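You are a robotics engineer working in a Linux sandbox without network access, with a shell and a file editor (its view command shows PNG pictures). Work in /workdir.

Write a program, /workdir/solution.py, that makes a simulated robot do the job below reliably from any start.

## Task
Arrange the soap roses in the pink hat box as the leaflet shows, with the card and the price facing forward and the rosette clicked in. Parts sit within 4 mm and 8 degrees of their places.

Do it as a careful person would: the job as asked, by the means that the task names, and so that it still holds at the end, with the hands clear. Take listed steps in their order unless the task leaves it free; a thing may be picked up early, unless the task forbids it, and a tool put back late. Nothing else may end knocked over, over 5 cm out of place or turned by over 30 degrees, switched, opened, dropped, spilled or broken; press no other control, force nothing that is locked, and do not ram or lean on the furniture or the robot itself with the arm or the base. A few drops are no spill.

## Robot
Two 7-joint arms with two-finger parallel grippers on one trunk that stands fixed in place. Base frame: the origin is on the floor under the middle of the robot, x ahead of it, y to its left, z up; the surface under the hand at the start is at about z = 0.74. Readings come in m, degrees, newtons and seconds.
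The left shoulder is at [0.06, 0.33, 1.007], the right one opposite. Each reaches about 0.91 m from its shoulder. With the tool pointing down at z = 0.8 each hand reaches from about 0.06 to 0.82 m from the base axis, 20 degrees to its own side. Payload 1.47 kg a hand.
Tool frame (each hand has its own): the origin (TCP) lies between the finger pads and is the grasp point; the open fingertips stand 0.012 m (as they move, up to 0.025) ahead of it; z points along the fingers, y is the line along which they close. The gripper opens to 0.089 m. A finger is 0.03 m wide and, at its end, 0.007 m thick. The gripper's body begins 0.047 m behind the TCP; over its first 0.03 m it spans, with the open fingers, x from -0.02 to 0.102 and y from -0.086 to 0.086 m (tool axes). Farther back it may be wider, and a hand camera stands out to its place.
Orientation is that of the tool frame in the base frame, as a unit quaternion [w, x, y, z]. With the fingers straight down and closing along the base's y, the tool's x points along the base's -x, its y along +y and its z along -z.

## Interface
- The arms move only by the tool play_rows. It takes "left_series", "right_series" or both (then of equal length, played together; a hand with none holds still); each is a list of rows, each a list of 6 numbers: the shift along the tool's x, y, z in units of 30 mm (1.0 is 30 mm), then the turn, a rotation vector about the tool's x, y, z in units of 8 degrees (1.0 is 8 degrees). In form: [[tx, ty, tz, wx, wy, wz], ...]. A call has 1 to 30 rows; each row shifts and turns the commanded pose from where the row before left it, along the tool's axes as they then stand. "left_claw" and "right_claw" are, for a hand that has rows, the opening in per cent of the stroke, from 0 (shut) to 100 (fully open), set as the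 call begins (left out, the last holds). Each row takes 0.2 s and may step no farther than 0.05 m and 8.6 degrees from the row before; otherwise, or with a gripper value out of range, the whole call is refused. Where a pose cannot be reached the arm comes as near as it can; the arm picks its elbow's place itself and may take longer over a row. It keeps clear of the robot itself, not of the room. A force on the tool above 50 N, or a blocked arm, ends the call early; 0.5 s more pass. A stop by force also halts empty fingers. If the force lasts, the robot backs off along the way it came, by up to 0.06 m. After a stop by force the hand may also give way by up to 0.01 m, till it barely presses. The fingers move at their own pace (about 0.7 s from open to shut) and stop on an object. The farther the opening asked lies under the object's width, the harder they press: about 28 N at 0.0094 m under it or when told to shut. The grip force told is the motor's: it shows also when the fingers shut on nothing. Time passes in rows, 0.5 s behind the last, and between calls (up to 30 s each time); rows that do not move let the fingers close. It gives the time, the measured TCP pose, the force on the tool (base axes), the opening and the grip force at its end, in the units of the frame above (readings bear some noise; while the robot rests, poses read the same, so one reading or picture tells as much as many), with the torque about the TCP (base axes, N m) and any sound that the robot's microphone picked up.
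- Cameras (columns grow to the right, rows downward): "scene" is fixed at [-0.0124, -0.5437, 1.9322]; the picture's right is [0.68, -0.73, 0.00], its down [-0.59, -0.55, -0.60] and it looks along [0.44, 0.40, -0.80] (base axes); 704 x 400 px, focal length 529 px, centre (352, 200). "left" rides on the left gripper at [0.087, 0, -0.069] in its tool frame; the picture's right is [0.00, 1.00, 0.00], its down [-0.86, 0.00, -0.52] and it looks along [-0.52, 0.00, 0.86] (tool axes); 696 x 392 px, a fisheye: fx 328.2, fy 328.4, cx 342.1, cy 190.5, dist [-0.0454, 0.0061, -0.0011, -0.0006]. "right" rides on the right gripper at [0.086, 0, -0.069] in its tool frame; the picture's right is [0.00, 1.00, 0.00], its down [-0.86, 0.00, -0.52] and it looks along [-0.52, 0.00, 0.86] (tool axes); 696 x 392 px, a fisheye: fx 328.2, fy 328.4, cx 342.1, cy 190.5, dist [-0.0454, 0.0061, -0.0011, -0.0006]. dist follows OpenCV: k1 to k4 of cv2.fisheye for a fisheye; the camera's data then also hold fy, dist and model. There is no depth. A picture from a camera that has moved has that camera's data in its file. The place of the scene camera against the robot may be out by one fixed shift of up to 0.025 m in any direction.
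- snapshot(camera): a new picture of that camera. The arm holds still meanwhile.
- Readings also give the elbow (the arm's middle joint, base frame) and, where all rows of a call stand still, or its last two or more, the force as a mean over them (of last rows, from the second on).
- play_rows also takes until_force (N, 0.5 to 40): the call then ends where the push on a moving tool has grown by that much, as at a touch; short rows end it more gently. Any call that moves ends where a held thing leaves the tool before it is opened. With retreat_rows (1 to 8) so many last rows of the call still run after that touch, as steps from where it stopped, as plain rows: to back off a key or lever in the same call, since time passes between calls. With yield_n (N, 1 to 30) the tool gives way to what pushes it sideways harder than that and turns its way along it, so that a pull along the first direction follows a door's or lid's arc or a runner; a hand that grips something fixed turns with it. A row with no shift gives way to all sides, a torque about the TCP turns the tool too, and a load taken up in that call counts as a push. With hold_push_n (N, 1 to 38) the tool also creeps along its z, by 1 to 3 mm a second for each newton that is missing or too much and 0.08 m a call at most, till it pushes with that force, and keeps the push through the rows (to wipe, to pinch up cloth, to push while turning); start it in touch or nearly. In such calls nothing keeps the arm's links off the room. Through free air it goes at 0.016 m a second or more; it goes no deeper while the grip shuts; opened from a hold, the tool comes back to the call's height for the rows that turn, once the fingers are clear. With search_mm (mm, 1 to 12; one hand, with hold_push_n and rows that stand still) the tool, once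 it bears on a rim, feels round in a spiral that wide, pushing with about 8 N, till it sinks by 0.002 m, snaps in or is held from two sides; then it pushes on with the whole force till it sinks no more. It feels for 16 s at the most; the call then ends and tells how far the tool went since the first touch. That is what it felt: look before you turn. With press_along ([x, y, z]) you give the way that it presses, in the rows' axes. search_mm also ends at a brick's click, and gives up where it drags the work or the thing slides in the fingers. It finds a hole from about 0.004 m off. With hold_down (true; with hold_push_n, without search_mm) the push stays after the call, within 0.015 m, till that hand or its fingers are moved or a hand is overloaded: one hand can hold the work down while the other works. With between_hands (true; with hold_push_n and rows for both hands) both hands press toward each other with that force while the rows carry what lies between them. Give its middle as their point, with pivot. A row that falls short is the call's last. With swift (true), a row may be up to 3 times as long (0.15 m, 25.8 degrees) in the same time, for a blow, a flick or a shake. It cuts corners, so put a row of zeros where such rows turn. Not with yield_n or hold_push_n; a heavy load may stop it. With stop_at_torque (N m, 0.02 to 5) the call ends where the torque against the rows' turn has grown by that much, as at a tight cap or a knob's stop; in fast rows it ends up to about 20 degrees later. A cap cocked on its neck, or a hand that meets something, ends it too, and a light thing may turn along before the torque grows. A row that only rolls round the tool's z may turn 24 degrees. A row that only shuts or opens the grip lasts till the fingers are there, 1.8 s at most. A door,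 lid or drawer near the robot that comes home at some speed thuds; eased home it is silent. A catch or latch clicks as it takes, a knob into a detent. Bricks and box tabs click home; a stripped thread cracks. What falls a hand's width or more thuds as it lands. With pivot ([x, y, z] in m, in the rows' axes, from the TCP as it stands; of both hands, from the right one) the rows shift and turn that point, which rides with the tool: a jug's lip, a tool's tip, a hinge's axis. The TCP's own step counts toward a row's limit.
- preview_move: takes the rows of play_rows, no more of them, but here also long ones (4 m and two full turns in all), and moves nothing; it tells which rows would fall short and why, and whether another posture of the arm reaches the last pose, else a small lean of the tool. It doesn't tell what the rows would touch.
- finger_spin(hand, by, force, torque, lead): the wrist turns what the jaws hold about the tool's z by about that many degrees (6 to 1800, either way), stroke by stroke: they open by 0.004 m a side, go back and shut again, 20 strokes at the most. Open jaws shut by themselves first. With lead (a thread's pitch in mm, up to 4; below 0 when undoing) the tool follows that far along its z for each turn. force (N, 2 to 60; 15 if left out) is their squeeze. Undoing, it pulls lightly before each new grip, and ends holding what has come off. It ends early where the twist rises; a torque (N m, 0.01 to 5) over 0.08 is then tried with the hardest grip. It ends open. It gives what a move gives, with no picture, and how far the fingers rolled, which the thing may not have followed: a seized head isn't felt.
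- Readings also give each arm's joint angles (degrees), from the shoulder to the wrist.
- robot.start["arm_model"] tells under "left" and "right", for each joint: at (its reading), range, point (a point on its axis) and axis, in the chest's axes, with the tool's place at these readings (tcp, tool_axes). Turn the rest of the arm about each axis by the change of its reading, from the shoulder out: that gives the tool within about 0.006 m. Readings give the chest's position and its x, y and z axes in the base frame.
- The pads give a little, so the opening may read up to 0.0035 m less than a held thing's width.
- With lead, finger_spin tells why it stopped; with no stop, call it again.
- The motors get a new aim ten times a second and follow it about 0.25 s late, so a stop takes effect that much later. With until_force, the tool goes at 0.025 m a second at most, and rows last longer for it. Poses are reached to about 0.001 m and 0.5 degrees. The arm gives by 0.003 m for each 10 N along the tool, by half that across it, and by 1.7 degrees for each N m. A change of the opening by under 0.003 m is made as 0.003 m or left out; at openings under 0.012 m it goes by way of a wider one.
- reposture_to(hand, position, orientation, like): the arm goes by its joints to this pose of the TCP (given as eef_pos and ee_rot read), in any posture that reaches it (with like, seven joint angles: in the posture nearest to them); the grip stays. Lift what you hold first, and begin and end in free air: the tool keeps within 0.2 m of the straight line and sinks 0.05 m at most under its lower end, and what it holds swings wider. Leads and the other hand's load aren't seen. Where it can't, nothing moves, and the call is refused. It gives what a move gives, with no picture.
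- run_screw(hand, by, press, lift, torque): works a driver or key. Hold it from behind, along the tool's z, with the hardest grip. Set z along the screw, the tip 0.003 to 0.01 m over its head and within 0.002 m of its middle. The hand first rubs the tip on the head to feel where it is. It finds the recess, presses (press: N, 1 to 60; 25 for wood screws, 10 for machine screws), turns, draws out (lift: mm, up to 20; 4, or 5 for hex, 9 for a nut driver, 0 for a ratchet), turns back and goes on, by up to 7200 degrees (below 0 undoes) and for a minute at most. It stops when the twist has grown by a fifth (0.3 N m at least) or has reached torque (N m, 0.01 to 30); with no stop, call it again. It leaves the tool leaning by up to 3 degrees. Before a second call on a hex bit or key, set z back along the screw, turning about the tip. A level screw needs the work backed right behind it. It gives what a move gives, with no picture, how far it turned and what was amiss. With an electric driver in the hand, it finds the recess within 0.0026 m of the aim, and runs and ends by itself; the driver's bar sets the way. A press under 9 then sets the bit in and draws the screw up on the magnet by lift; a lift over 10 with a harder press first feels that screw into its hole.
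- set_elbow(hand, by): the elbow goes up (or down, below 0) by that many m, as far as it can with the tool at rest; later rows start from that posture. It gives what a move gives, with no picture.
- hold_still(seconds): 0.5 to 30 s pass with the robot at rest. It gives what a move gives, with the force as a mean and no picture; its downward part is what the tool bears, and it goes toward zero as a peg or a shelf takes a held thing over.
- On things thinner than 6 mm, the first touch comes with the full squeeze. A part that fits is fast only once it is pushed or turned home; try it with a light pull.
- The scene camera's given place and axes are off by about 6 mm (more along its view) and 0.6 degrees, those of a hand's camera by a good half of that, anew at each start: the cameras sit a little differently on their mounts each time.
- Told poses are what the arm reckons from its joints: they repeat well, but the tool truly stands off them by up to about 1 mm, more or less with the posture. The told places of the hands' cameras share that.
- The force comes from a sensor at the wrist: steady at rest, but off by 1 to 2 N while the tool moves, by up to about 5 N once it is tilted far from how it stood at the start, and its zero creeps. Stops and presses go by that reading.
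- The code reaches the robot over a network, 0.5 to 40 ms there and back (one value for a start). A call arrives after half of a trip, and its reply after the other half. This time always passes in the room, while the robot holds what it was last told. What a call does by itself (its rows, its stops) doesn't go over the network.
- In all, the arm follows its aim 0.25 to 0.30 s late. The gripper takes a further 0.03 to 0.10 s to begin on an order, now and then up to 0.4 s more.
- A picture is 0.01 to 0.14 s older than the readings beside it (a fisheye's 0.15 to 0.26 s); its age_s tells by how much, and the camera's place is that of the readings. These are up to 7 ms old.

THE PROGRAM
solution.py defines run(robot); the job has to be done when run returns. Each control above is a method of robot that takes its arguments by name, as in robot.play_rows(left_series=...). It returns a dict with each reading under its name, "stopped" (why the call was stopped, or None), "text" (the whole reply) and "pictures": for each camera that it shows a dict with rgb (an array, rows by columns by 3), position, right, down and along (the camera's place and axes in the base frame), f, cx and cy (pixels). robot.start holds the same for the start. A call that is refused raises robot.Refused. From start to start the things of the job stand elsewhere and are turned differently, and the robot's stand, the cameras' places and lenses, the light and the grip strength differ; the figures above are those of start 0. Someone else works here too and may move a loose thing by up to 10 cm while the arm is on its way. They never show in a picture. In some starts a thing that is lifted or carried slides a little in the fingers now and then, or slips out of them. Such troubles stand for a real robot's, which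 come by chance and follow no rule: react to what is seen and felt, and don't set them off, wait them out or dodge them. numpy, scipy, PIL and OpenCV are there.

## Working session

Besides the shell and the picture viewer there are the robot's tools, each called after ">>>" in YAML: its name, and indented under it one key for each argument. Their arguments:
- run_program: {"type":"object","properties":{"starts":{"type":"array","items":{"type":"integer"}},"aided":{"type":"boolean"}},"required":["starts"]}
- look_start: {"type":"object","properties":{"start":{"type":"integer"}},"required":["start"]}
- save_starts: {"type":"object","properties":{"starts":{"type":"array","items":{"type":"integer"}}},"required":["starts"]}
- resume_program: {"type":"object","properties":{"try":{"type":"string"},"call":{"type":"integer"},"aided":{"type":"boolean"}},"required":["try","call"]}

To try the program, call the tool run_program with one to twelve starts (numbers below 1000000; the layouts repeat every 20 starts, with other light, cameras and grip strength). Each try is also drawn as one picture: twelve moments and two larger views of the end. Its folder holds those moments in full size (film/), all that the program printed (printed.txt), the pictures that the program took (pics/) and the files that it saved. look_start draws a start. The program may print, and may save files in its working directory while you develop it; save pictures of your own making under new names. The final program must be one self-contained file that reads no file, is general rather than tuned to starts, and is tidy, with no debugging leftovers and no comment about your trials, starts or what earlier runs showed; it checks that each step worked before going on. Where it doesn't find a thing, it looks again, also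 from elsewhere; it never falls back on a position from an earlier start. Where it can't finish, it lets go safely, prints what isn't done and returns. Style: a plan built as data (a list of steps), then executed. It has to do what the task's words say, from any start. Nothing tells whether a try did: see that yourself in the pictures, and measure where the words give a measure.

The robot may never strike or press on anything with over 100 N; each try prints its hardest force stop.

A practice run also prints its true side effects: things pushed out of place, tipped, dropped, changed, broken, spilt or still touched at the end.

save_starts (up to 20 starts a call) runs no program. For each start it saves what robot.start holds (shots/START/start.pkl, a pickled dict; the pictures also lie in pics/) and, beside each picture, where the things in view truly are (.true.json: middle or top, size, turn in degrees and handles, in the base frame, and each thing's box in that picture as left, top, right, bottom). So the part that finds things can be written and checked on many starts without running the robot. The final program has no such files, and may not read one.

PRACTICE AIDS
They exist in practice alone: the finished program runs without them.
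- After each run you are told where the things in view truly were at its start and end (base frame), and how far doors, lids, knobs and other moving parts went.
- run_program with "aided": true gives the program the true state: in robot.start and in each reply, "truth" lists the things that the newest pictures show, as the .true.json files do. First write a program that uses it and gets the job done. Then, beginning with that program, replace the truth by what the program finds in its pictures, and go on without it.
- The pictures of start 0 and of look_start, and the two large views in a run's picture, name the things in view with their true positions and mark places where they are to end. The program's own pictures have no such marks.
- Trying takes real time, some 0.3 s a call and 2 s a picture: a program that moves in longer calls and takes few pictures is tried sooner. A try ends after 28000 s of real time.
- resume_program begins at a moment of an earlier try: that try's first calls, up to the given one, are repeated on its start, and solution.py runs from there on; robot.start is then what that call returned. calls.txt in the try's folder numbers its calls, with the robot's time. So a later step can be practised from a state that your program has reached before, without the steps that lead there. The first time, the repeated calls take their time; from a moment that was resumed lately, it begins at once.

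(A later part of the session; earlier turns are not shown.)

```bash
cd /workdir; sed -n 1,290p src/70_job.py
```

```text
# ---------------------------------------------------------------- the job

# Where the left camera stands to look over the bench, and how far it looks back; the right one mirrors it.
SURVEY = [(0.47, 0.41, 0.34), (0.58, 0.46, 0), (0.77, 0.40, 0), (0.75, 0.13, 0), (0.57, 0.18, 0), (0.43, 0.11, 0.22)]
FINDERS = {
    'rose': find_roses,
    'rosette': lambda pictures, colour: find_rosette(pictures),
    'card': lambda pictures, colour: find_sheets(pictures, 'card', TABLE + 0.105, 0.056),
    'price': lambda pictures, colour: find_sheets(pictures, 'price', TABLE + 0.065, 0.042),
}
# How far a found thing may be off, along and about its own axes.
LYING_SLACK = {'rose': [0.004, 0.004, 0.004, 0.1, 0.1, 0], 'rosette': [0.004, 0.004, 0.004, 0.2, 0.2, 0.2]}
STANDING_SLACK = {'rose': [0.004, 0.004, 0.001, 0.02, 0.02, 0], 'rosette': LYING_SLACK['rosette'],
                  'card': [0.003, 0.003, 0.001, 0.03, 0.03, 0.08], 'price': [0.003, 0.003, 0.001, 0.03, 0.03, 0.08]}
# How far a held thing may be off, along and about the tool's axes, by the part that is held.
HELD_SLACK = {'stem': [0.002, 0.0015, 0.002, 0.02, 0.04, 0.02], 'post': [0.003, 0.0015, 0.003, 0.02, 0.12, 0.02],
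              'head': [0.002, 0.0007, 0.002, 0.06, 0.1, 0], 'rim': [0.003, 0.0005, 0.003, 0.01, 0.1, 0.05],
              'faces': [0.002, 0.0004, 0.002, 0.005, 0.06, 0.005]}
# How far from its seat a thing's coloured part may show; what stands in a round hole leans a little.
SEEN_WITHIN = {'rose': 0.014, 'rosette': 0.009, 'price': 0.006, 'card': 0.014}
# Where an opening is felt for, round the place where it is seen.
SEARCH = np.r_[[0 * Z], ring(0.0026, 6)[[0, 3, 1, 4, 2, 5]]]
# The axis that points down when a thing is laid on the bench.
RESTS = {'riser': -Z, 'rose': X, 'rosette': X, 'price': X, 'card': X}


@dataclass
class Transfer:
    thing: Thing
    arm: Arm
    grip: Grip
    move: Move
    cost: float


class Job:
    def __init__(self, robot, places):
        self.scene, self.places = Scene(), places
        self.arms = left, right = Arm(robot, 'left', self.scene), Arm(robot, 'right', self.scene)
        left.other, right.other = right, left
        self.box, self.snapped, self.troubles = None, False, []

    @property
    def holder(self):
        return next((arm for arm in self.arms if arm.load), None)

    @property
    def seated_riser(self):
        return next((thing for thing in self.scene.things if thing.kind == 'riser' and thing.place), None)

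    def thing(self, kind):
        return next((thing for thing in self.scene.things if thing.kind == kind), None)

    def filling(self, place):
        return next((thing for thing in self.scene.things if thing.place is place), None)

    def seat_of(self, place):
        return self.thing(place.base).pose @ place.pose

    def troubles_with(self, thing):
        """How often picking something up has failed where this thing is."""
        return sum(norm(spot - thing.at) < 0.025 for spot in self.troubles)

    def nearest_arm(self, point):
        return self.arms[0 if point[1] > 0 else 1]

    # ---- looking

    def survey(self):
        pictures = []
        for arm in self.arms:
            arm.claw(0.0)
            arm.other.park()
            own = []
            for x, y, back in SURVEY:
                arm.go(frame([x, y * arm.side, 1.09], axes(-Z - back * X, -Y)) @ inverse(CAMERA))
                own.append(arm.look())
            if arm.camera.wood is None:
                learn_wood(arm.camera, own)
            pictures += own
        if self.box is None:
            pose = find_box(pictures)
            if pose is None:
                raise Mishap('the box is not in sight')
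            seen = np.array([self.calibrate(arm, pose) for arm in self.arms[::-1]])
            if norm(seen[0] - seen[1]) > 0.006:
                raise Mishap('the box moved while the cameras were set')
            for arm, at in zip(self.arms[::-1], seen):
                arm.correct(np.r_[seen.mean(0)[:2], FOAM] - at)
            if (pose := find_box(pictures)) is None:
                raise Mishap('the box is not in sight')
            self.box = Thing('box', pose)
            self.scene.things = [self.box]
        else:
            self.track_box(sorted(pictures, key=lambda picture: norm(picture.eye - self.box.at))[:4])
        self.take_stock(pictures)
        self.scene.learn_heights(pictures)

    def calibrate(self, arm, box):
        """Shows the box's holes to the hand's camera from sides and turns that differ as much as may be."""
        arm.other.park()
        ways, tools = vantages()
        tools = shifted(tools, box[:3, 3] - 0.23 * ways)[ways[:, 2] < -0.8]
        costs, pictures = np.zeros(len(tools)), []
        for _ in range(5):
            arm.attain(lambda: arm.choose(tools[:, None], costs, [(arm.balls(), 0.02)]), 'look')
            pictures.append(arm.look())
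            costs += 6 * np.exp(-(apart(tools, arm.pose) / 50) ** 2)
        if (seen := calibrate(arm.camera, pictures, box)) is None:
            raise Mishap('the box moved while the cameras were set')
        return seen

    def take_stock(self, pictures):
        """Lists the loose things that are still needed."""
        things = self.scene.things = [thing for thing in self.scene.things if thing.place or thing is self.box]
        if not self.thing('riser') and (pose := find_riser(pictures, self.box.pose)) is not None:
            things.append(Thing('riser', pose))
        needed = [(place.kind, place.colour) for place in self.places if not self.filling(place) and place.kind != 'riser']
        found = [thing for kind, colour in dict.fromkeys(needed) for thing in FINDERS[kind](pictures, colour)]
        self.scene.boards = find_boards(pictures, [thing for thing in found if thing.upright and thing.score > 0.35])
        for thing in found:
            on_board = any(part.distance(np.r_[thing.at[:2], TABLE]) < 0.005 for part in self.scene.boards)
            if thing.upright and not on_board or thing.at[0] > 0.87 or abs(thing.at[1]) > 0.54:
                thing.score /= 2
        for thing in sorted(found, key=lambda thing: -thing.score * 0.8 ** self.troubles_with(thing)):
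            middle = thing.solids[0].pose[:3, 3]
            room = 0.03 if thing.kind in ('card', 'price') else 0.012
            taken = any(other.solids[0].distance(np.r_[middle[:2], other.solids[0].pose[2, 3]]) < (room if other is self.box else 0.012)
                        for other in things)
            if (thing.kind, thing.colour) in needed and not taken and thing.score > 0.2:
                needed.remove((thing.kind, thing.colour))
                things.append(thing)
        if (rosette := self.thing('rosette')) and not rosette.place:
            self.orient(rosette, nearest_views(pictures, rosette.at, 4))

    def orient(self, rosette, pictures):
        """Finds the way that the pin of the lying rosette points."""
        middle = rosette.solids[0].pose[:3, 3]
        sight = Sight(rosette.coats, pictures, rosette.pose, step=0.0008)
        starts = [frame(middle, axes(way, -Z)) @ frame(-SOLIDS['rosette'][0].pose[:3, 3]) for way in ring(1, 8)]
        poses = np.array([sight.fit(pose, [0.003] * 3 + [0.3] * 3, shifted(pose, middle - pose[:3, 3]), 12) for pose in starts])
        rosette.pose = poses[sight.score(poses).argmax()]

    def locate(self, thing, pictures):
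        """Measures a thing that is about where it was thought to be."""
        holder = self.holder if thing.held else None
        if thing.kind == 'riser':
            pose, count = fit_ring(pictures, INNER_HOLES, thing.pose, [0.01, 0.01, 0.005, 0.05, 0.05, 0.2])
            found = count >= 6
        else:
            sight = Sight(thing.coats, pictures, thing.pose)
            slack = HELD_SLACK[thing.held] if holder else STANDING_SLACK[thing.kind] if thing.upright else LYING_SLACK[thing.kind]
            pose = sight.fit(thing.pose, slack, holder.pads if holder else None)
            match = sight.match(pose)
            found = match.mean(0).min() > (0.3 if thing.held == 'head' else 0.45) and match[-1].max() > 0.3
        if not found:
            raise Mishap(f'the {thing.name} is not where it was expected')
        thing.pose = pose
        if holder:
            holder.hold(thing, holder.grip)

    def measure_box(self, pictures):
        """The box's pose by its open holes, and how many of the holes in sight bear that out and how many do not."""
        holes, riser = OUTER_HOLES, self.seated_riser
        sightings = [(picture, find_holes(picture, self.box.at + 0.014 * Z, 0.11)) for picture in pictures]
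        if riser:
            holes = np.r_[holes, carry(inverse(self.box.pose) @ riser.pose, np.r_[INNER_HOLES, [TUBE * Z]])]
            sightings += [(picture, find_holes(picture, riser.at + TUBE * Z, 0.02, 'paper')) for picture in pictures]
        level = shifted(self.box.pose, (FOAM - self.box.at[2]) * Z)
        pose, count = fit_holes(sightings, holes, level, np.array([0.002, 0.002, 0.0003, 0, 0, 0.005]))
        return pose, count, sum(len(pixels) for _, pixels in sightings) - count

    def align(self, pictures):
        """Corrects the place of the box and all in it; tells whether the pictures show it there."""
        pose, agree, disagree = self.measure_box(pictures)
        if agree > disagree:
            self.move_box(pose)
        return agree > disagree

    def track_box(self, pictures):
        """Finds the box after it may have been shifted: roughly by its foam and its roses, then by its holes."""
        roses = [thing for thing in self.scene.things if thing.place and thing.kind == 'rose']
        foam = carry(self.box.pose, np.r_[ring(0.088, 20), ring(0.045, 10, RISER_HEIGHT * bool(self.seated_riser))])
        for rose in roses:
            foam = foam[norm((foam - rose.at)[:, :2]) > 0.035]
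        marks = [('foam', foam), *[(rose.colour, rose.at + ring(0.014, 6, 0.03)) for rose in roses]]
        shifts = level_grid(0, 0.13, 0.004).reshape(-1, 1, 3)
        score = sum(vote(pictures, colour, shifts + points).sum(1) for colour, points in marks)
        pose = shifted(self.box.pose, shifts[score.argmax(), 0])
        before = self.box.pose
        for trial in (fit_ring(pictures, OUTER_HOLES, pose, [0.01, 0.01, 0.0005, 0, 0, 0.1], 0.02)[0], pose, before):
            self.move_box(trial)
            if self.align(pictures):
                return True
        return False

    def find_box_again(self, arm):
        arm.other.park()
        for _ in range(2):
            if self.track_box([arm.view(self.box.at, [-Z + 0.25 * side * Y], distance=0.27) for side in (1, -1)]):
                return
        raise Mishap('the box is not in sight')

    def move_box(self, pose):
        change = pose @ inverse(self.box.pose)
        for thing in self.scene.things:
            if thing.place or thing is self.box:
                thing.pose = change @ thing.pose

    # ---- planning

    def plan_take(self, arm, thing, grip):
        """The best way in to the thing and up again: hover, near, grip, lifted."""
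        held = bool(thing.held)
        tools = (thing.pose @ grip.rolls[:, None] @ grip.holds).reshape(-1, 4, 4)
        costs = np.tile(grip.costs, len(grip.rolls)) + (0 if held else (angle(tools[:, :3, 2], -Z) / 35) ** 2)
        paths = np.stack([tools @ frame(-0.055 * Z), tools @ frame(-0.025 * Z), tools, shifted(tools, (0 if held else 0.05) * Z)], 1)
        spheres = gripper_balls(grip.opened)
        needs = [(spheres, 0.008), (spheres, 0.0005), (spheres, 0.0005), (spheres, -0.01)]
        return arm.choose(paths, costs, needs, ignore=[] if held else [arm.other])

    def plan_put(self, arm, place, hold):
        """The best way down to the place for a thing with this hold: hover, let go."""
        seating = place.seating
        tools = self.seat_of(place) @ spins(seating.turns) @ hold
        paths = np.stack([shifted(tools, seating.hover * Z), shifted(tools, max(seating.drop, 0) * Z)], 1)
        spheres = gripper_balls(LAST_GRIPS[place.kind].loose)
        return arm.choose(paths, np.zeros(len(tools)), [(spheres, 0.012), (spheres, -0.001)], ignore=[arm.other])

    def last_grip(self, arm, place):
        """The grip by which this arm can put a thing in the place; each hold bears the cost of that."""
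        grip = LAST_GRIPS[place.kind]
        puts = [self.plan_put(arm, place, hold) for hold in grip.holds]
        return replace(grip, costs=grip.costs + [put.cost if put else np.inf for put in puts])

    def plan_transfer(self, place, things):
        """Which thing goes to the place, by which hands and with which grips."""
        lasts, plans = {arm: self.last_grip(arm, place) for arm in self.arms}, []
        for thing in things:
            troubles = self.troubles_with(thing)
            for arm in self.arms:
                ways = [(lasts[arm], 4 * troubles + (0 if thing.upright else 5))]
                if not thing.upright:
                    ways += [(grip, 4 * troubles + 1 + lasts[arm.other].costs.min()) for grip in FIRST_GRIPS.get(thing.kind, [])]
                    ways += [(grip, 2 * troubles + 10) for grip in ASIDE_GRIPS.get(thing.kind, [])]
                for grip, more in ways:
                    if more < min([np.inf] + [plan.cost for plan in plans]) and (move := self.plan_take(arm, thing, grip)):
                        plans.append(Transfer(thing, arm, grip, move, move.cost + more))
            if any(plan.cost < 5 for plan in plans):
                break
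        return min(plans, key=lambda plan: plan.cost, default=None)

    # ---- picking up

    def side_views(self, arm, thing, move, count):
        """Pictures from beside the line of sight that the hand will have when it hovers over the thing."""
        hover = move.poses[0]
        sight = unit(thing.at - carry(hover, CAMERA[:3, 3]))
        wishes = [sight + side * 0.8 * hover[:3, 1] for side in (1, -1)]
        return [arm.view(thing.at, some, move, [thing]) for some in ([wishes] if count == 1 else [wishes[:1], wishes[1:]])]

    def close_on(self, arm, thing, grip):
        """Goes in to the measured thing and shuts the fingers."""
        move = arm.attain(lambda: self.plan_take(arm, thing, grip), f'grip the {thing.name}')
        arm.claw(grip.opened)
        if arm.slide(move.poses[2], guard=4) > 0.003 and arm.slide(move.poses[2], guard=4) > 0.003:
            arm.slide(move.poses[0])
            arm.barred.append(move.poses[0])
            raise Mishap(f'the fingers met something at the {thing.name}')
        arm.claw(grip.shut)
        if not grip.feels[0] < arm.width < grip.feels[1]:
            arm.claw(grip.opened)
            arm.slide(move.poses[0])
            raise Mishap(f'the fingers missed the {thing.name}')
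        if grip.sits is not None:
            thing.pose = arm.pose @ inverse(grip.sits[move.option % len(grip.sits)])
        arm.hold(thing, grip)
        return move

    def pick_up(self, arm, thing, grip, move):
        """Measures the thing from the side and from above, grips it and lifts it."""
        arm.other.park()
        pictures = self.side_views(arm, thing, move, 1 if thing.kind == 'rose' else 2)
        if thing.kind == 'rosette' and not thing.upright:
            self.orient(thing, pictures)
        arm.attain(lambda: self.plan_take(arm, thing, grip), f'grip the {thing.name}')
        arm.claw(grip.opened)
        self.locate(thing, pictures + [arm.look()])
        arm.slide(self.close_on(arm, thing, grip).poses[3])
```

```bash
cd /workdir; sed -n 290,560p src/70_job.py; cat src/90_plan.py; cat dev/hooks.py
```

```text
    def fetch(self, place):
        """Gets a thing for the place into a hand that can put it in."""
        if not self.holder:
            things = [thing for thing in self.scene.things if place.takes(thing) and not thing.place]
            if not things:
                raise Mishap('it is not in sight')
            plan = self.plan_transfer(place, sorted(things, key=lambda thing: (not thing.upright, norm(thing.at - self.box.at))))
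            if plan is None:
                raise Mishap('no hand can bring it there')
            self.troubles.append(plan.thing.at.copy())
            self.pick_up(plan.arm, plan.thing, plan.grip, plan.move)
            self.troubles.pop()
            if any(plan.grip is grip for grip in ASIDE_GRIPS.get(place.kind, [])):
                self.set_down(plan.arm)
                raise Mishap(f'the {plan.thing.name} lay badly and was moved to a free spot')
        if self.holder.load.held != LAST_GRIPS[place.kind].part:
            self.hand_over(self.holder, self.last_grip(self.holder.other, place))
        return self.holder

    def plan_offer(self, giver, grip):
        """Where the giver holds its thing out aslant, so that the other hand can take it from above."""
        held = inverse(giver.held_at)
        options = grid([0.39, 0.45], [0.08, 0.2, -0.02], [0.94, 1.0], [50, 70], [0, -30, 30], [0, -30, 30])
        poses = np.array([frame([x, y * giver.side, z], axes(turn(Z, swing) @ turn(X, slope * giver.side) @ -Z, -Z)
                                @ turn(Z, roll - azimuth(held[:3, 2]))) for x, y, z, slope, swing, roll in options])
        costs = np.abs(options - options[0]) @ [4, 4, 6, 0.01, 0.015, 0.015]
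        costs += 2 * (norm((poses[:, :3, 3] - self.box.at)[:, :2]) < BOX_RADIUS + 0.05)
        paths = np.stack([poses @ held, poses @ held @ frame(-0.06 * Z)], 1)
        for _ in range(10):
            offer = giver.choose(paths, costs, [(giver.balls(), 0.03), (giver.balls(), 0.015)])
            if offer is None:
                break
            with giver.as_if(offer):
                move = self.plan_take(giver.other, giver.load, grip)
            if move:
                return offer
            costs += 3 * np.exp(-(apart(poses, poses[offer.option]) / 25) ** 2)
        return None

    def hand_over(self, giver, grip):
        thing, taker = giver.load, giver.other
        taker.park()
        offer = giver.attain(lambda: self.plan_offer(giver, grip), f'hold out the {thing.name}')
        wishes = [0.7 * side * giver.pose[:3, 1] - Z for side in (1, -1)]
        pictures = [taker.view(thing.solids[0].pose[:3, 3], wishes, self.plan_take(taker, thing, grip), [thing])]
        if thing.kind == 'rosette':
            taker.attain(lambda: self.plan_take(taker, thing, grip), f'take the {thing.name}')
            taker.claw(grip.opened)
            pictures.append(taker.look())
        self.locate(thing, pictures)
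        self.close_on(taker, thing, grip)
        giver.let_go()
        giver.slide(offer.poses[1])
        giver.park()

    # ---- putting in

    def inspect(self, arm, swing):
        """Pictures of the held thing that the other hand's camera takes from the side."""
        kind, target = arm.load.kind, carry(arm.load.pose, 0.02 * Z)
        sides = [side * unit(arm.pose[:3, 1] * [1, 1, 0]) for side in (1, -1)]
        if kind in ('rose', 'rosette'):
            firsts = ring(1, 12) if kind == 'rose' and not swing else [turn(Z, swing + by) @ side for side in sides for by in (-25, 25)]
            pictures = [arm.other.view(target, np.array(firsts) - 0.45 * Z)]
            first = unit((target - pictures[0].eye) * [1, 1, 0])
            pictures.append(arm.other.view(target, [turn(Z, by) @ first - 0.45 * Z for by in (-90, -75, 75, 90)]))
        else:
            # White paper shows best with the foam or the bare bench behind it.
            side = max(sides, key=lambda side: side[0] if kind == 'price' else -side[0])
            pictures = [arm.other.view(target, [turn(Z, swing) @ side - 0.95 * Z])]
        arm.other.park()
        return pictures

    def feel_in(self, arm, place, tool):
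        """Lowers the held thing to where the tool has it seated, unless it comes to bear on the opening's rim."""
        seating = place.seating
        arm.slide(shifted(tool, (seating.meets + 0.005) * Z), guard=4)
        arm.aim, unloaded = arm.pose, arm.force
        arm.probe(shifted(tool, seating.inside * Z), guard=6)
        if arm.touched or (arm.force - unloaded)[2] > 2:
            arm.slide(shifted(tool, (seating.meets + 0.005) * Z))
            return False
        short = arm.probe(shifted(tool, seating.drop * Z))
        if short > 0.003 - min(seating.drop, 0):
            arm.probe(shifted(arm.aim, -short * Z), guard=7)
        if seating.rest:
            arm.probe(shifted(arm.aim, -seating.rest * unit(self.seat_of(place)[:3, 2] * [1, 1, 0])))
        return True

    def seat(self, arm, place):
        """Lowers the held thing into its place and lets go. A rose gives in the fingers, so it is measured anew after each miss."""
        thing, searched = arm.load, False
        for attempt, swing in enumerate((0, 35, -35, 0)):
            arm.other.park()
            move = arm.attain(lambda: self.plan_put(arm, place, inverse(arm.held_at)), f'put the {thing.name} in')
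            pictures = [] if thing.kind == 'riser' else self.inspect(arm, swing)
            searched = not self.align([arm.look()]) and not searched
            if searched:
                self.find_box_again(arm.other)
                continue
            if pictures:
                self.locate(thing, pictures)
            tool = self.seat_of(place) @ spins(place.seating.turns)[move.option] @ inverse(arm.held_at)
            offsets = SEARCH[:1] if thing.kind == 'rose' and attempt < 2 else SEARCH
            if any(self.feel_in(arm, place, shifted(tool, offset)) for offset in offsets):
                arm.let_go()
                thing.pose, thing.place = self.seat_of(place), place
                arm.slide(shifted(arm.aim, 0.06 * Z))
                return thing
            arm.slide(shifted(tool, place.seating.hover * Z))
        raise Mishap(f'the {thing.name} does not go in')

    def shows(self, thing, pictures):
        """Whether the pictures show the thing in its place."""
        if not self.align(pictures) and len(pictures) > 1:
            self.track_box(pictures)
        if thing.kind == 'riser':
            thing.pose, count = fit_ring(pictures, INNER_HOLES, thing.pose, [0.01, 0.01, 0.005, 0.05, 0.05, 0.2])
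            seated = count >= 6 and norm(thing.at - self.seat_of(thing.place)[:3, 3]) < 0.004 and angle(thing.pose[:3, 2], Z) < 3
            level = frame(np.r_[thing.at[:2], self.box.at[2] + RISER_HEIGHT], turn(Z, azimuth(thing.pose[:3, 0])))
            thing.pose = fit_ring(pictures, INNER_HOLES, level, [0.01, 0.01, 0, 0, 0, 0.2])[0]
            return seated
        sight = Sight(thing.coats[-1:], pictures, thing.pose)
        pose = sight.fit(thing.pose, [0.001, 0.001, 0.001, 0, 0, 0])
        return sight.match(pose).max() > 0.55 and norm(pose[:3, 3] - thing.at) < SEEN_WITHIN[thing.kind]

    def verify(self, arm, thing):
        """Checks that the thing stays in its place; a doubt is settled by closer looks."""
        if thing.kind == 'rose' and self.shows(thing, [arm.look()]):
            return
        ahead = -self.box.pose[:3, 0] * (0.1 if thing.kind in ('riser', 'rose') else 0.7)
        aside = self.box.pose[:3, 1]
        for swing in (0.4, 0.2):
            if self.shows(thing, [arm.view(thing.at, [ahead + side * swing * aside - Z], ignore=[thing], distance=0.2) for side in (1, -1)]):
                return
        self.scene.forget(thing)
        raise Mishap(f'the {thing.name} is not in its place')

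    def put(self, place):
        arm = self.fetch(place)
        arm.heard = ''
        thing = self.seat(arm, place)
        self.snapped |= thing.kind == 'rosette' and 'snap' in arm.heard
        self.verify(arm, thing)

    def click_in(self):
        """Presses the rosette's post down with the shut fingertips till it snaps."""
        rosette = self.thing('rosette')
        if self.snapped:
            return
        if not rosette or not rosette.place:
            raise Mishap('the rosette is not in its socket')

        def plan():
            tips = rosette.pose @ frame([-0.002, 0, -0.005]) @ spins(2) @ frame(-reach(0) * Z)
            return arm.choose(np.stack([shifted(tips, 0.05 * Z), tips], 1), np.zeros(2), [(gripper_balls(0), -1)] * 2)

        arm = min(self.arms, key=lambda arm: norm(arm.pose[:3, 3] - rosette.at))
        arm.other.park()
        arm.claw(0.0)
        arm.attain(plan, 'press the rosette')
        if not self.align([arm.look()]):
            self.find_box_again(arm)
        move, arm.heard = arm.attain(plan, 'press the rosette'), ''
        arm.slide(shifted(move.poses[1], 0.012 * Z), guard=4)
        for force in (8, 15, 22, 29):
            arm.probe(shifted(move.poses[1], -0.001 * force * Z), guard=force)
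            if 'snap' in arm.heard or arm.pose[2, 3] < move.poses[1][2, 3] - 0.0035:
                break
        arm.slide(move.poses[0])
        self.snapped = 'snap' in arm.heard
        self.verify(arm, rosette)
        if not self.snapped:
            raise Mishap('the rosette does not click in')

    # ---- the box's turn, and mending

    def face_box(self):
        """Turns the box by its key if its front does not face the robot."""
        def swing():
            return wrap(180 - azimuth(self.box.pose[:3, 0]))

        if abs(swing()) > 40:
            self.turn_box(swing())
        if abs(swing()) > 40:
            raise Mishap('the box still faces away')

    def turn_box(self, swing):
        """Lifts the box a little by its key and turns it on the spot."""
        def plan():
            tools = (box.pose @ BY_KEY.rolls[:, None] @ BY_KEY.holds).reshape(-1, 4, 4)
            ways = [np.array([frame(box.at + 0.01 * Z, turn(Z, share * by)) @ frame(-box.at) for share in np.linspace(0, 1, 7)])
                    for by in (swing, swing - 360 * np.sign(swing))]
            paths = np.concatenate([np.concatenate([shifted(tools, 0.06 * Z)[:, None], tools[:, None], way @ tools[:, None]], 1) for way in ways])
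            costs = np.concatenate([np.tile(BY_KEY.costs, len(BY_KEY.rolls)) + extra for extra in (0, 1)])
            return arm.choose(paths, costs, [(gripper_balls(BY_KEY.opened), 0.005)] * paths.shape[1], ignore=[box])

        box, arm = self.box, self.nearest_arm(self.box.at)
        self.find_box_again(arm)
        arm.attain(plan, 'turn the box')
        arm.claw(BY_KEY.opened)
        if not self.align([arm.look()]):
            raise Mishap('the box is not where it was expected')
        move = arm.attain(plan, 'turn the box')
        try:
            if arm.slide(move.poses[1], guard=4) > 0.003:
                raise Mishap('the fingers met something at the key')
            arm.claw(BY_KEY.shut)
            if not BY_KEY.feels[0] < arm.width < BY_KEY.feels[1]:
                raise Mishap('the fingers missed the key')
            arm.hold(box, BY_KEY)
            for pose in move.poses[2:]:
                arm.slide(pose)
            arm.slide(shifted(arm.aim, -0.011 * Z), guard=5)
        finally:
            arm.load = None
            arm.claw(BY_KEY.loose)
            arm.slide(shifted(arm.aim, 0.06 * Z))
            box.pose = frame(np.r_[box.at[:2], FOAM], turn(Z, azimuth(box.pose[:3, 0])))
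        pose = find_box([arm.view(box.at, [-Z + 0.4 * side * Y], distance=0.22) for side in (1, -1)])
        if pose is None:
            raise Mishap('the box is not in sight')
        box.pose = pose

    def plan_set_down(self, arm):
        """A way to lay the held thing low on a free part of the bench: hover, just above it."""
        thing, spheres = arm.load, arm.balls()
        spots = grid(np.arange(0.3, 0.6, 0.03), np.arange(-0.48, 0.5, 0.04), [TABLE + 0.07])
        costs = 100 * (0.07 - self.scene.distance(spots, [thing])) + 2 * norm(spots - [0.36, 0.2 * arm.side, TABLE])
        spots, costs = spots[np.argsort(costs)[:8]] * [1, 1, 0], np.sort(costs)[:8]
        tools = np.concatenate([frame(R=axes(way, Y + 0.1 * X)) @ spins(12) for way in vantages()[0][::12]])
        lows = carry(tools, spheres[:, :3])[..., 2] - spheres[:, 3] - RACKS * (spheres[:, 2] < -0.03)
        tools = shifted(tools, (TABLE + 0.004 - lows.min(1))[:, None] * Z)
        middles = (tools @ arm.held_at @ SOLIDS[thing.kind][0].pose)[:, :3, 3]
        rests = (middles[:, 2] - TABLE) / 0.008 + (angle((tools @ arm.held_at)[:, :3, :3] @ RESTS[thing.kind], -Z) / 30) ** 2 * (thing.kind != 'rose')
        tools = np.concatenate([shifted(tools, spot - middles * [1, 1, 0]) for spot in spots])
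        paths = np.stack([shifted(tools, 0.07 * Z), tools], 1)
        return arm.choose(paths, (costs[:, None] + rests).ravel(), [(spheres, 0.012), (spheres, 0.0)])

    def set_down(self, arm):
        arm.other.park()
        move = arm.attain(lambda: self.plan_set_down(arm), f'set the {arm.load.name} down')
        arm.slide(shifted(move.poses[1], -0.002 * Z), guard=4)
        arm.let_go()
        arm.slide(arm.aim @ frame(-0.05 * Z))

    def recover(self, place):
        """Gets to know again where everything is. A held thing is kept for another try; a sheet is not laid flat."""
        arm = self.holder
        if arm and place and place.takes(arm.load) and arm.load.retries < (TRIES if arm.grip.part == 'faces' else 1):
            arm.load.retries += 1
            self.find_box_again(arm.other)
            return
        if arm:
            self.set_down(arm)
        self.survey()

    def finish(self):
        if self.holder:
            self.set_down(self.holder)
        for arm in self.arms:
            arm.park()
# ---------------------------------------------------------------- the plan

TRIES, MOST_MISHAPS = 6, 30


@dataclass(eq=False)
class Step:
    """Stages are taken in their order; within a stage a step that fails is put off behind the others."""
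    stage: int
    name: str
    action: object
    place: Place = None


def far_first(places):
    return sorted(enumerate(places, 1), key=lambda numbered: numbered[1].pose[0, 3])


PLAN = [
    Step(0, 'look over the bench', Job.survey),
    Step(1, 'turn the box to the front', Job.face_box),
    Step(2, 'riser on the key', Job.put, ON_KEY),
    Step(3, 'rosette in its socket', Job.put, IN_SOCKET),
    Step(4, 'rosette clicked in', Job.click_in),
    Step(5, 'price in its pocket', Job.put, IN_POCKET),
    *[Step(6, f'{place.colour} rose in outer hole {k}', Job.put, place) for k, place in far_first(IN_FOAM)],
    *[Step(7, f'red rose in inner hole {k}', Job.put, place) for k, place in far_first(IN_RISER)],
    Step(8, 'card in the tube', Job.put, IN_TUBE),
    Step(9, 'hands clear', Job.finish),
]


def run(robot):
    job = Job(robot, [step.place for step in PLAN if step.place])
    finished, failures, shaken = set(), Counter(), False

    def is_done(step):
        return job.filling(step.place) if step.place else step in finished

    def is_due(step):
        if step.action == Job.survey or step.action == Job.finish:
            return failures[step] < TRIES
        has_base = job.box and (not step.place or step.place.base == 'box' or job.seated_riser)
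        return has_base and failures[step] < TRIES and failures.total() < MOST_MISHAPS

    def urgency(step):
        in_hand = job.holder and step.place and step.place.takes(job.holder.load)
        return step.stage, not in_hand, failures[step]

    while due := [step for step in PLAN if not is_done(step) and is_due(step)]:
        step = min(due, key=urgency)
        try:
            if shaken and step.action not in (Job.survey, Job.finish):
                job.recover(step.place)
            step.action(job, *[step.place] if step.place else [])
            finished.add(step)
            shaken = False
        except (Mishap, robot.Refused) as mishap:
            print(f'{step.name}: {mishap}')
            failures[step] += 1
            shaken = True
    for step in PLAN:
        if not is_done(step):
            print('not done:', step.name)

# ================= dev hooks
import time, pickle, traceback, builtins, json
_tl=open('truth.txt','w')
np.set_printoptions(precision=4,suppress=True,linewidth=220)
DEV=dict(n=0,calls=0,t=0,t0=time.time(),truth=[],rt=0.0,job=None,pics=[],first=0)
_log=open('log.txt','w')
def say(*a):
    builtins.print('[%d %.0fs %.0fr]'%(DEV['calls'],DEV['t'],time.time()-DEV['t0']),*a,file=_log,flush=True)
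def print(*a):
    say('!!',*a); builtins.print(DEV['calls'],*a)
class Spy:
    def __init__(s,r): s.r=r; s.start=r.start; s.Refused=r.Refused
    def __getattr__(s,k):
        def f(**a):
            t0=time.time()
            try: r=getattr(s.r,k)(**a)
            except s.Refused as e: say('REFUSED',k,str(e)[:100],{q:np.round(v,3).tolist() if q!='hand' else v for q,v in a.items() if 'series' not in q},DEV.get(a.get('hand'))); raise
            finally: DEV['calls']+=1; DEV['rt']+=time.time()-t0
            DEV['t']=r.get('t',DEV['t'])
            for h in ('left','right'): DEV[h]=r.get(h+'_joint angles',DEV.get(h))
            if r.get('truth'): DEV['truth']=r['truth']; _tl.write(json.dumps([DEV['calls'],DEV['t'],r['truth']],default=list)+'\n'); _tl.flush()
            if r.get('stopped') or r.get('heard'): say('  stop:',k,r.get('stopped'),r.get('heard'),r.get('left_wrist_force'),r.get('right_wrist_force'))
            return r
        return f
def _wrap(cls,name,after=None,before=None):
    f=getattr(cls,name)
    def g(s,*a,**k):
        if before: before(s,*a,**k)
        r=f(s,*a,**k)
        if after: after(s,r,*a,**k)
        return r
    setattr(cls,name,g)
def _overlay(S,pose):
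    out=[]
    for p in S.patches:
        im=np.ascontiguousarray(p.picture.read(p.picture.rgb,p.points)[:,:,::-1]); g=np.clip(p.gain[0]*127+128,0,255).astype(np.uint8); two=[]
        for im in (np.clip(im*1.3,0,255).astype(np.uint8),cv2.cvtColor(g,cv2.COLOR_GRAY2BGR)):
            for coat,col in list(zip(S.coats,((255,255,0),(0,255,255),(255,0,0))))[::-1]:
                for b in coat.bodies: cv2.polylines(im,[cv2.convexHull(np.round(p.project(pose[None],b)[0]*16).astype(np.int32))],True,col,1,cv2.LINE_AA,4)
            two.append(im)
        out.append(np.vstack(two))
    return np.hstack(out)
def _err(p):
    if not DEV['truth']: return ''
    t=min(DEV['truth'],key=lambda t:norm(np.array(t['centre'])-p)); return 'true-est %s %s'%(t['name'],((np.array(t['centre'])-p)*1000).round(1))
def _fit(s,r,pose,slack,about=None,rounds=22):
    if rounds<20: return
    d=inverse(pose)@r; DEV['n']+=1; name='fit_%04d_%d.jpg'%(DEV['calls'],DEV['n'])
    say('  fit',name,s.coats[-1].colour,'at',r[:3,3],'moved',(d[:3,3]*1000).round(1),np.degrees(Rotation.from_matrix(d[:3,:3]).as_rotvec()).round(1),'match',s.match(r).T.round(2).tolist(),_err(r[:3,3]))
    cv2.imwrite(name,_overlay(s,r))
    if DEV.get('keep'): pickle.dump(dict(pics=[_pic(p.picture) for p in s.patches],pose=r,start=pose,colours=[c.colour for c in s.coats]),open(name[:-4]+'.pkl','wb'))
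def _pic(p):
    q=object.__new__(Picture); d={k:v for k,v in p.__dict__.items() if k in ('opening','told','focal','centre','lens','size')}
    return dict(d,png=cv2.imencode('.png',p.rgb)[1],offset=p.camera.offset,wood=p.camera.wood)
_wrap(Sight,'fit',_fit)
def _slide(s,r,target,guard=None,pace=1):
    if r>0.002 or pace<.01: say('  slide',s.name,guard,'to',target[:3,3],'short %.1f'%(r*1000),'ang %.1f'%apart(s.pose,target))
_wrap(Arm,'slide',_slide)
_wrap(Arm,'claw',lambda s,r,w: abs(s.width-w)>.0006 and say('  claw',s.name,w,s.width))
def _swing(s,r,goal,pose=None):
    e=s.kinematics.forward(np.array([s.q,goal]))[2][:,3]
    if not r or norm(e[0]-e[1])>.12 or abs(s.q[6]-goal[6])>.7: say('  swing off',s.name,r,np.degrees(s.q-goal).round(),'elbow',(e[0]-e[1]).round(2),'q',np.degrees(s.q).round())
_wrap(Arm,'swing',_swing)
_wrap(Job,'plan_transfer',lambda s,r,place,things: say('PLAN',place.kind,place.colour,place.pose[:2,3],r and (r.thing.at,'up' if r.thing.upright else 'lying',r.arm.name,r.grip.part,r.grip.opened,round(r.cost,1))))
_wrap(Job,'measure_box',lambda s,r,*a,**k: say('  box',r[1:],((r[0][:3,3]-s.box.at)*1000).round(1),'%.2f'%wrap(azimuth(r[0][:3,0])-azimuth(s.box.pose[:3,0]))))
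_wrap(Job,'take_stock',lambda s,r,*a,**k: say('STOCK',*['\n   %s %s %.2f %s'%(t.name,t.at.round(3),t.score,'^'*bool(t.upright)) for t in s.scene.things if not t.place]))
_wrap(Job,'track_box',lambda s,r,*a,**k: say('  TRACK',r,s.box.at,'%.1f'%azimuth(s.box.pose[:3,0])))
_wrap(Job,'shows',lambda s,r,t,p: (not r or t.kind!='rose') and say('  shows',t.name,len(p),r,t.at))
_wrap(Job,'set_down',None,lambda s,arm: say('SETDOWN',arm.name,arm.load.name))
_wrap(Job,'feel_in',lambda s,r,arm,place,tool: say('  feel',r,'f',arm.force,'h %.1f'%((arm.pose[2,3]-tool[2,3])*1000)))
def _audit(s):
    if s.holder or not s.box or DEV.get('audited'): return
    DEV['audited']=1
    try:
        arm=s.nearest_arm(s.box.at); arm.other.park(); f,l=s.box.pose[:3,0],s.box.pose[:3,1]
        P=[arm.view(s.box.at+.06*Z+.04*f,[-.8*f+k*.55*l-Z],distance=.22) for k in (1,-1)]+[arm.view(s.box.at+.06*Z,[-Z],distance=.24)]
        cv2.imwrite('audit.jpg',np.vstack([p.rgb[:,100:600,::-1] for p in P]))
        for t in s.scene.things:
            if t.place and t.kind in ('card','price','rosette'):
                seat=s.seat_of(t.place); S=Sight(t.coats[-1:],P,seat); r=S.fit(seat,[.003,.003,.002,.08,.08,.08]); say('AUDIT',t.kind,'off',((r[:3,3]-seat[:3,3])*1000).round(1),'deg',np.degrees(Rotation.from_matrix((inverse(seat)@r)[:3,:3]).as_rotvec()).round(1))
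        say('AUDIT box az %.0f'%azimuth(f),[(t['name'],t['centre'],t['yaw'],t['tilt']) for t in DEV['truth'] if 'rose' not in t['name'] or 'rosette' in t['name']])
    except Mishap as e: say('audit',e)
PLAN.insert(-1,Step(8.5,'audit',_audit))
_cal=calibrate
def calibrate(*a):
    r=_cal(*a); say('CAL',r,a[0].offset[:3,3]*1000); return r
_run=run
def run(robot):
    try: _run(Spy(robot))
    except Exception: print(traceback.format_exc())
    print('end: sim %.0f s, real %.0f s, of it robot %.0f s'%(DEV['t'],time.time()-DEV['t0'],DEV['rt']))
```

```bash
cd /workdir; ls runs/026_start70 | grep -v fit_ | head -20; for s in 70 72 73 75 76 77 78 79 80 82; do echo == $s; grep AUDIT runs/026_start$s/log.txt | cut -c1-220; done
python - <<'E'
import cv2,numpy as np
ims=[cv2.imread(f'runs/026_start{s}/audit.jpg') for s in (70,72,73)]
cv2.imwrite('v/a.png',np.hstack(ims))
E
```

```text
audit.jpg
calls.txt
film
film.png
log.txt
pics
printed.txt
solution.py
truth.txt
== 70
[1453 2098s 2818r] AUDIT rosette off [ 0.4 -4.7  0.1] deg [-0.4  2.   3.7]
[1453 2098s 2818r] AUDIT price off [ 0.9 -4.8  3.4] deg [-0.2  1.  -2.5]
[1453 2098s 2818r] AUDIT card off [ -8.8 -23.9  22. ] deg [24.5 10.  20.2]
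[1453 2098s 2818r] AUDIT box az -177 [('pink hat box', [0.609, 0.014, 0.781], -86.0, 0), ('green foam riser', [0.615, 0.015, 0.839], -14.0, 0)]
== 72
[1198 1714s 2416r] AUDIT rosette off [1.2 0.5 1.1] deg [-1.9  1.8 -0.2]
[1198 1714s 2416r] AUDIT price off [-0.6  1.8  2.1] deg [-3.4 -4.4 -2.5]
[1198 1714s 2417r] AUDIT card off [-17.2  28.2  14. ] deg [-0.  10.1  7. ]
[1198 1714s 2417r] AUDIT box az 177 [('pink hat box', [0.584, 0.097, 0.781], -92.0, 0), ('green foam riser', [0.591, 0.098, 0.839], 124.0, 0)]
== 73
[987 1423s 2073r] AUDIT rosette off [-0.2  0.3  1.2] deg [-0.9  1.1  0.6]
[987 1423s 2073r] AUDIT card off [ 2.1  4.5 -0.7] deg [3.4 9.4 5.2]
[987 1423s 2073r] AUDIT price off [-3.8 -0.8  0.2] deg [-1.2 -3.4 -1.5]
[987 1423s 2073r] AUDIT box az 172 [('pink hat box', [0.604, 0.021, 0.781], -98.0, 0), ('green foam riser', [0.61, 0.019, 0.839], -98.0, 0)]
== 75
[1159 1635s 2291r] AUDIT rosette off [ 1.2 -3.6  0.1] deg [-0.3  2.  -2.1]
[1159 1635s 2291r] AUDIT price off [ 6.2 -2.   4.1] deg [-16.5  16.8  -1.8]
[1159 1635s 2291r] AUDIT card off [ 2.1 -0.2 -4.7] deg [2.1 7.1 1. ]
[1159 1635s 2291r] AUDIT box az 180 [('pink hat box', [0.586, -0.003, 0.781], -89.0, 0), ('green foam riser', [0.592, -0.004, 0.839], -89.0, 0)]
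== 76
[1080 1567s 2222r] AUDIT rosette off [0.2 0.6 1.6] deg [-1.9  1.6 -0.3]
[1080 1567s 2223r] AUDIT card off [-16.1 -18.1  27.4] deg [-22.6   3.4   8.6]
[1080 1567s 2223r] AUDIT price off [-4.1  0.1  0.5] deg [-1.5 -3.1 -1.4]
[1080 1567s 2223r] AUDIT box az 166 [('pink hat box', [0.623, 0.065, 0.781], -104.0, 0), ('green foam riser', [0.63, 0.063, 0.839], -104.0, 0)]
== 77
[1288 1824s 2611r] AUDIT rosette off [ 1.8 -0.1  2.7] deg [ -9.    2.9 -46.5]
[1288 1824s 2611r] AUDIT price off [-3.8 -1.4  0.8] deg [-0.4 -1.9 -0.6]
[1288 1824s 2611r] AUDIT card off [-3.  10.  -4.7] deg [11.6 19.8  7.8]
[1288 1824s 2611r] AUDIT box az 166 [('pink hat box', [0.625, 0.028, 0.781], -103.0, 0), ('green foam riser', [0.632, 0.028, 0.839], -31.0, 0)]
== 78
[1168 1648s 2326r] AUDIT rosette off [ 0.1  1.1 -0.1] deg [ 4.   1.8 -1.7]
[1168 1648s 2326r] AUDIT price off [-4.4  2.7  1. ] deg [-1.1 -5.8 -2.4]
[1168 1648s 2326r] AUDIT card off [-13.4  15.8   3.3] deg [ 0.5 10.1 17.4]
[1168 1648s 2326r] AUDIT box az 163 [('pink hat box', [0.578, -0.107, 0.781], -107.0, 0), ('green foam riser', [0.585, -0.11, 0.839], 37.0, 0)]
== 79
== 80
[1031 1480s 2087r] AUDIT rosette off [ 1.2  2.7 -0.9] deg [-2.   4.5  2.9]
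[1031 1480s 2087r] AUDIT price off [-1.9 -0.1  7.4] deg [-24.1  25.3   0.5]
[1031 1480s 2088r] AUDIT card off [-15.7  14.2  27.5] deg [ 23.6   7.5 -11.2]
[1031 1480s 2088r] AUDIT box az -169 [('pink hat box', [0.611, 0.038, 0.781], -81.0, 0), ('green foam riser', [0.617, 0.038, 0.839], 63.0, 0)]
== 82
[1030 1448s 2102r] AUDIT rosette off [-0.3 -3.8  0.5] deg [-3.   2.4  2.2]
[1030 1448s 2102r] AUDIT price off [ 1.7 -2.9  2. ] deg [ 0.3 -1.7 -3.3]
[1030 1448s 2103r] AUDIT card off [-16.3  21.2  23. ] deg [-12.    6.1  -9.4]
[1030 1448s 2103r] AUDIT box az -178 [('pink hat box', [0.597, -0.02, 0.781], -86.0, 0), ('green foam riser', [0.604, -0.021, 0.839], 130.0, 0)]
```

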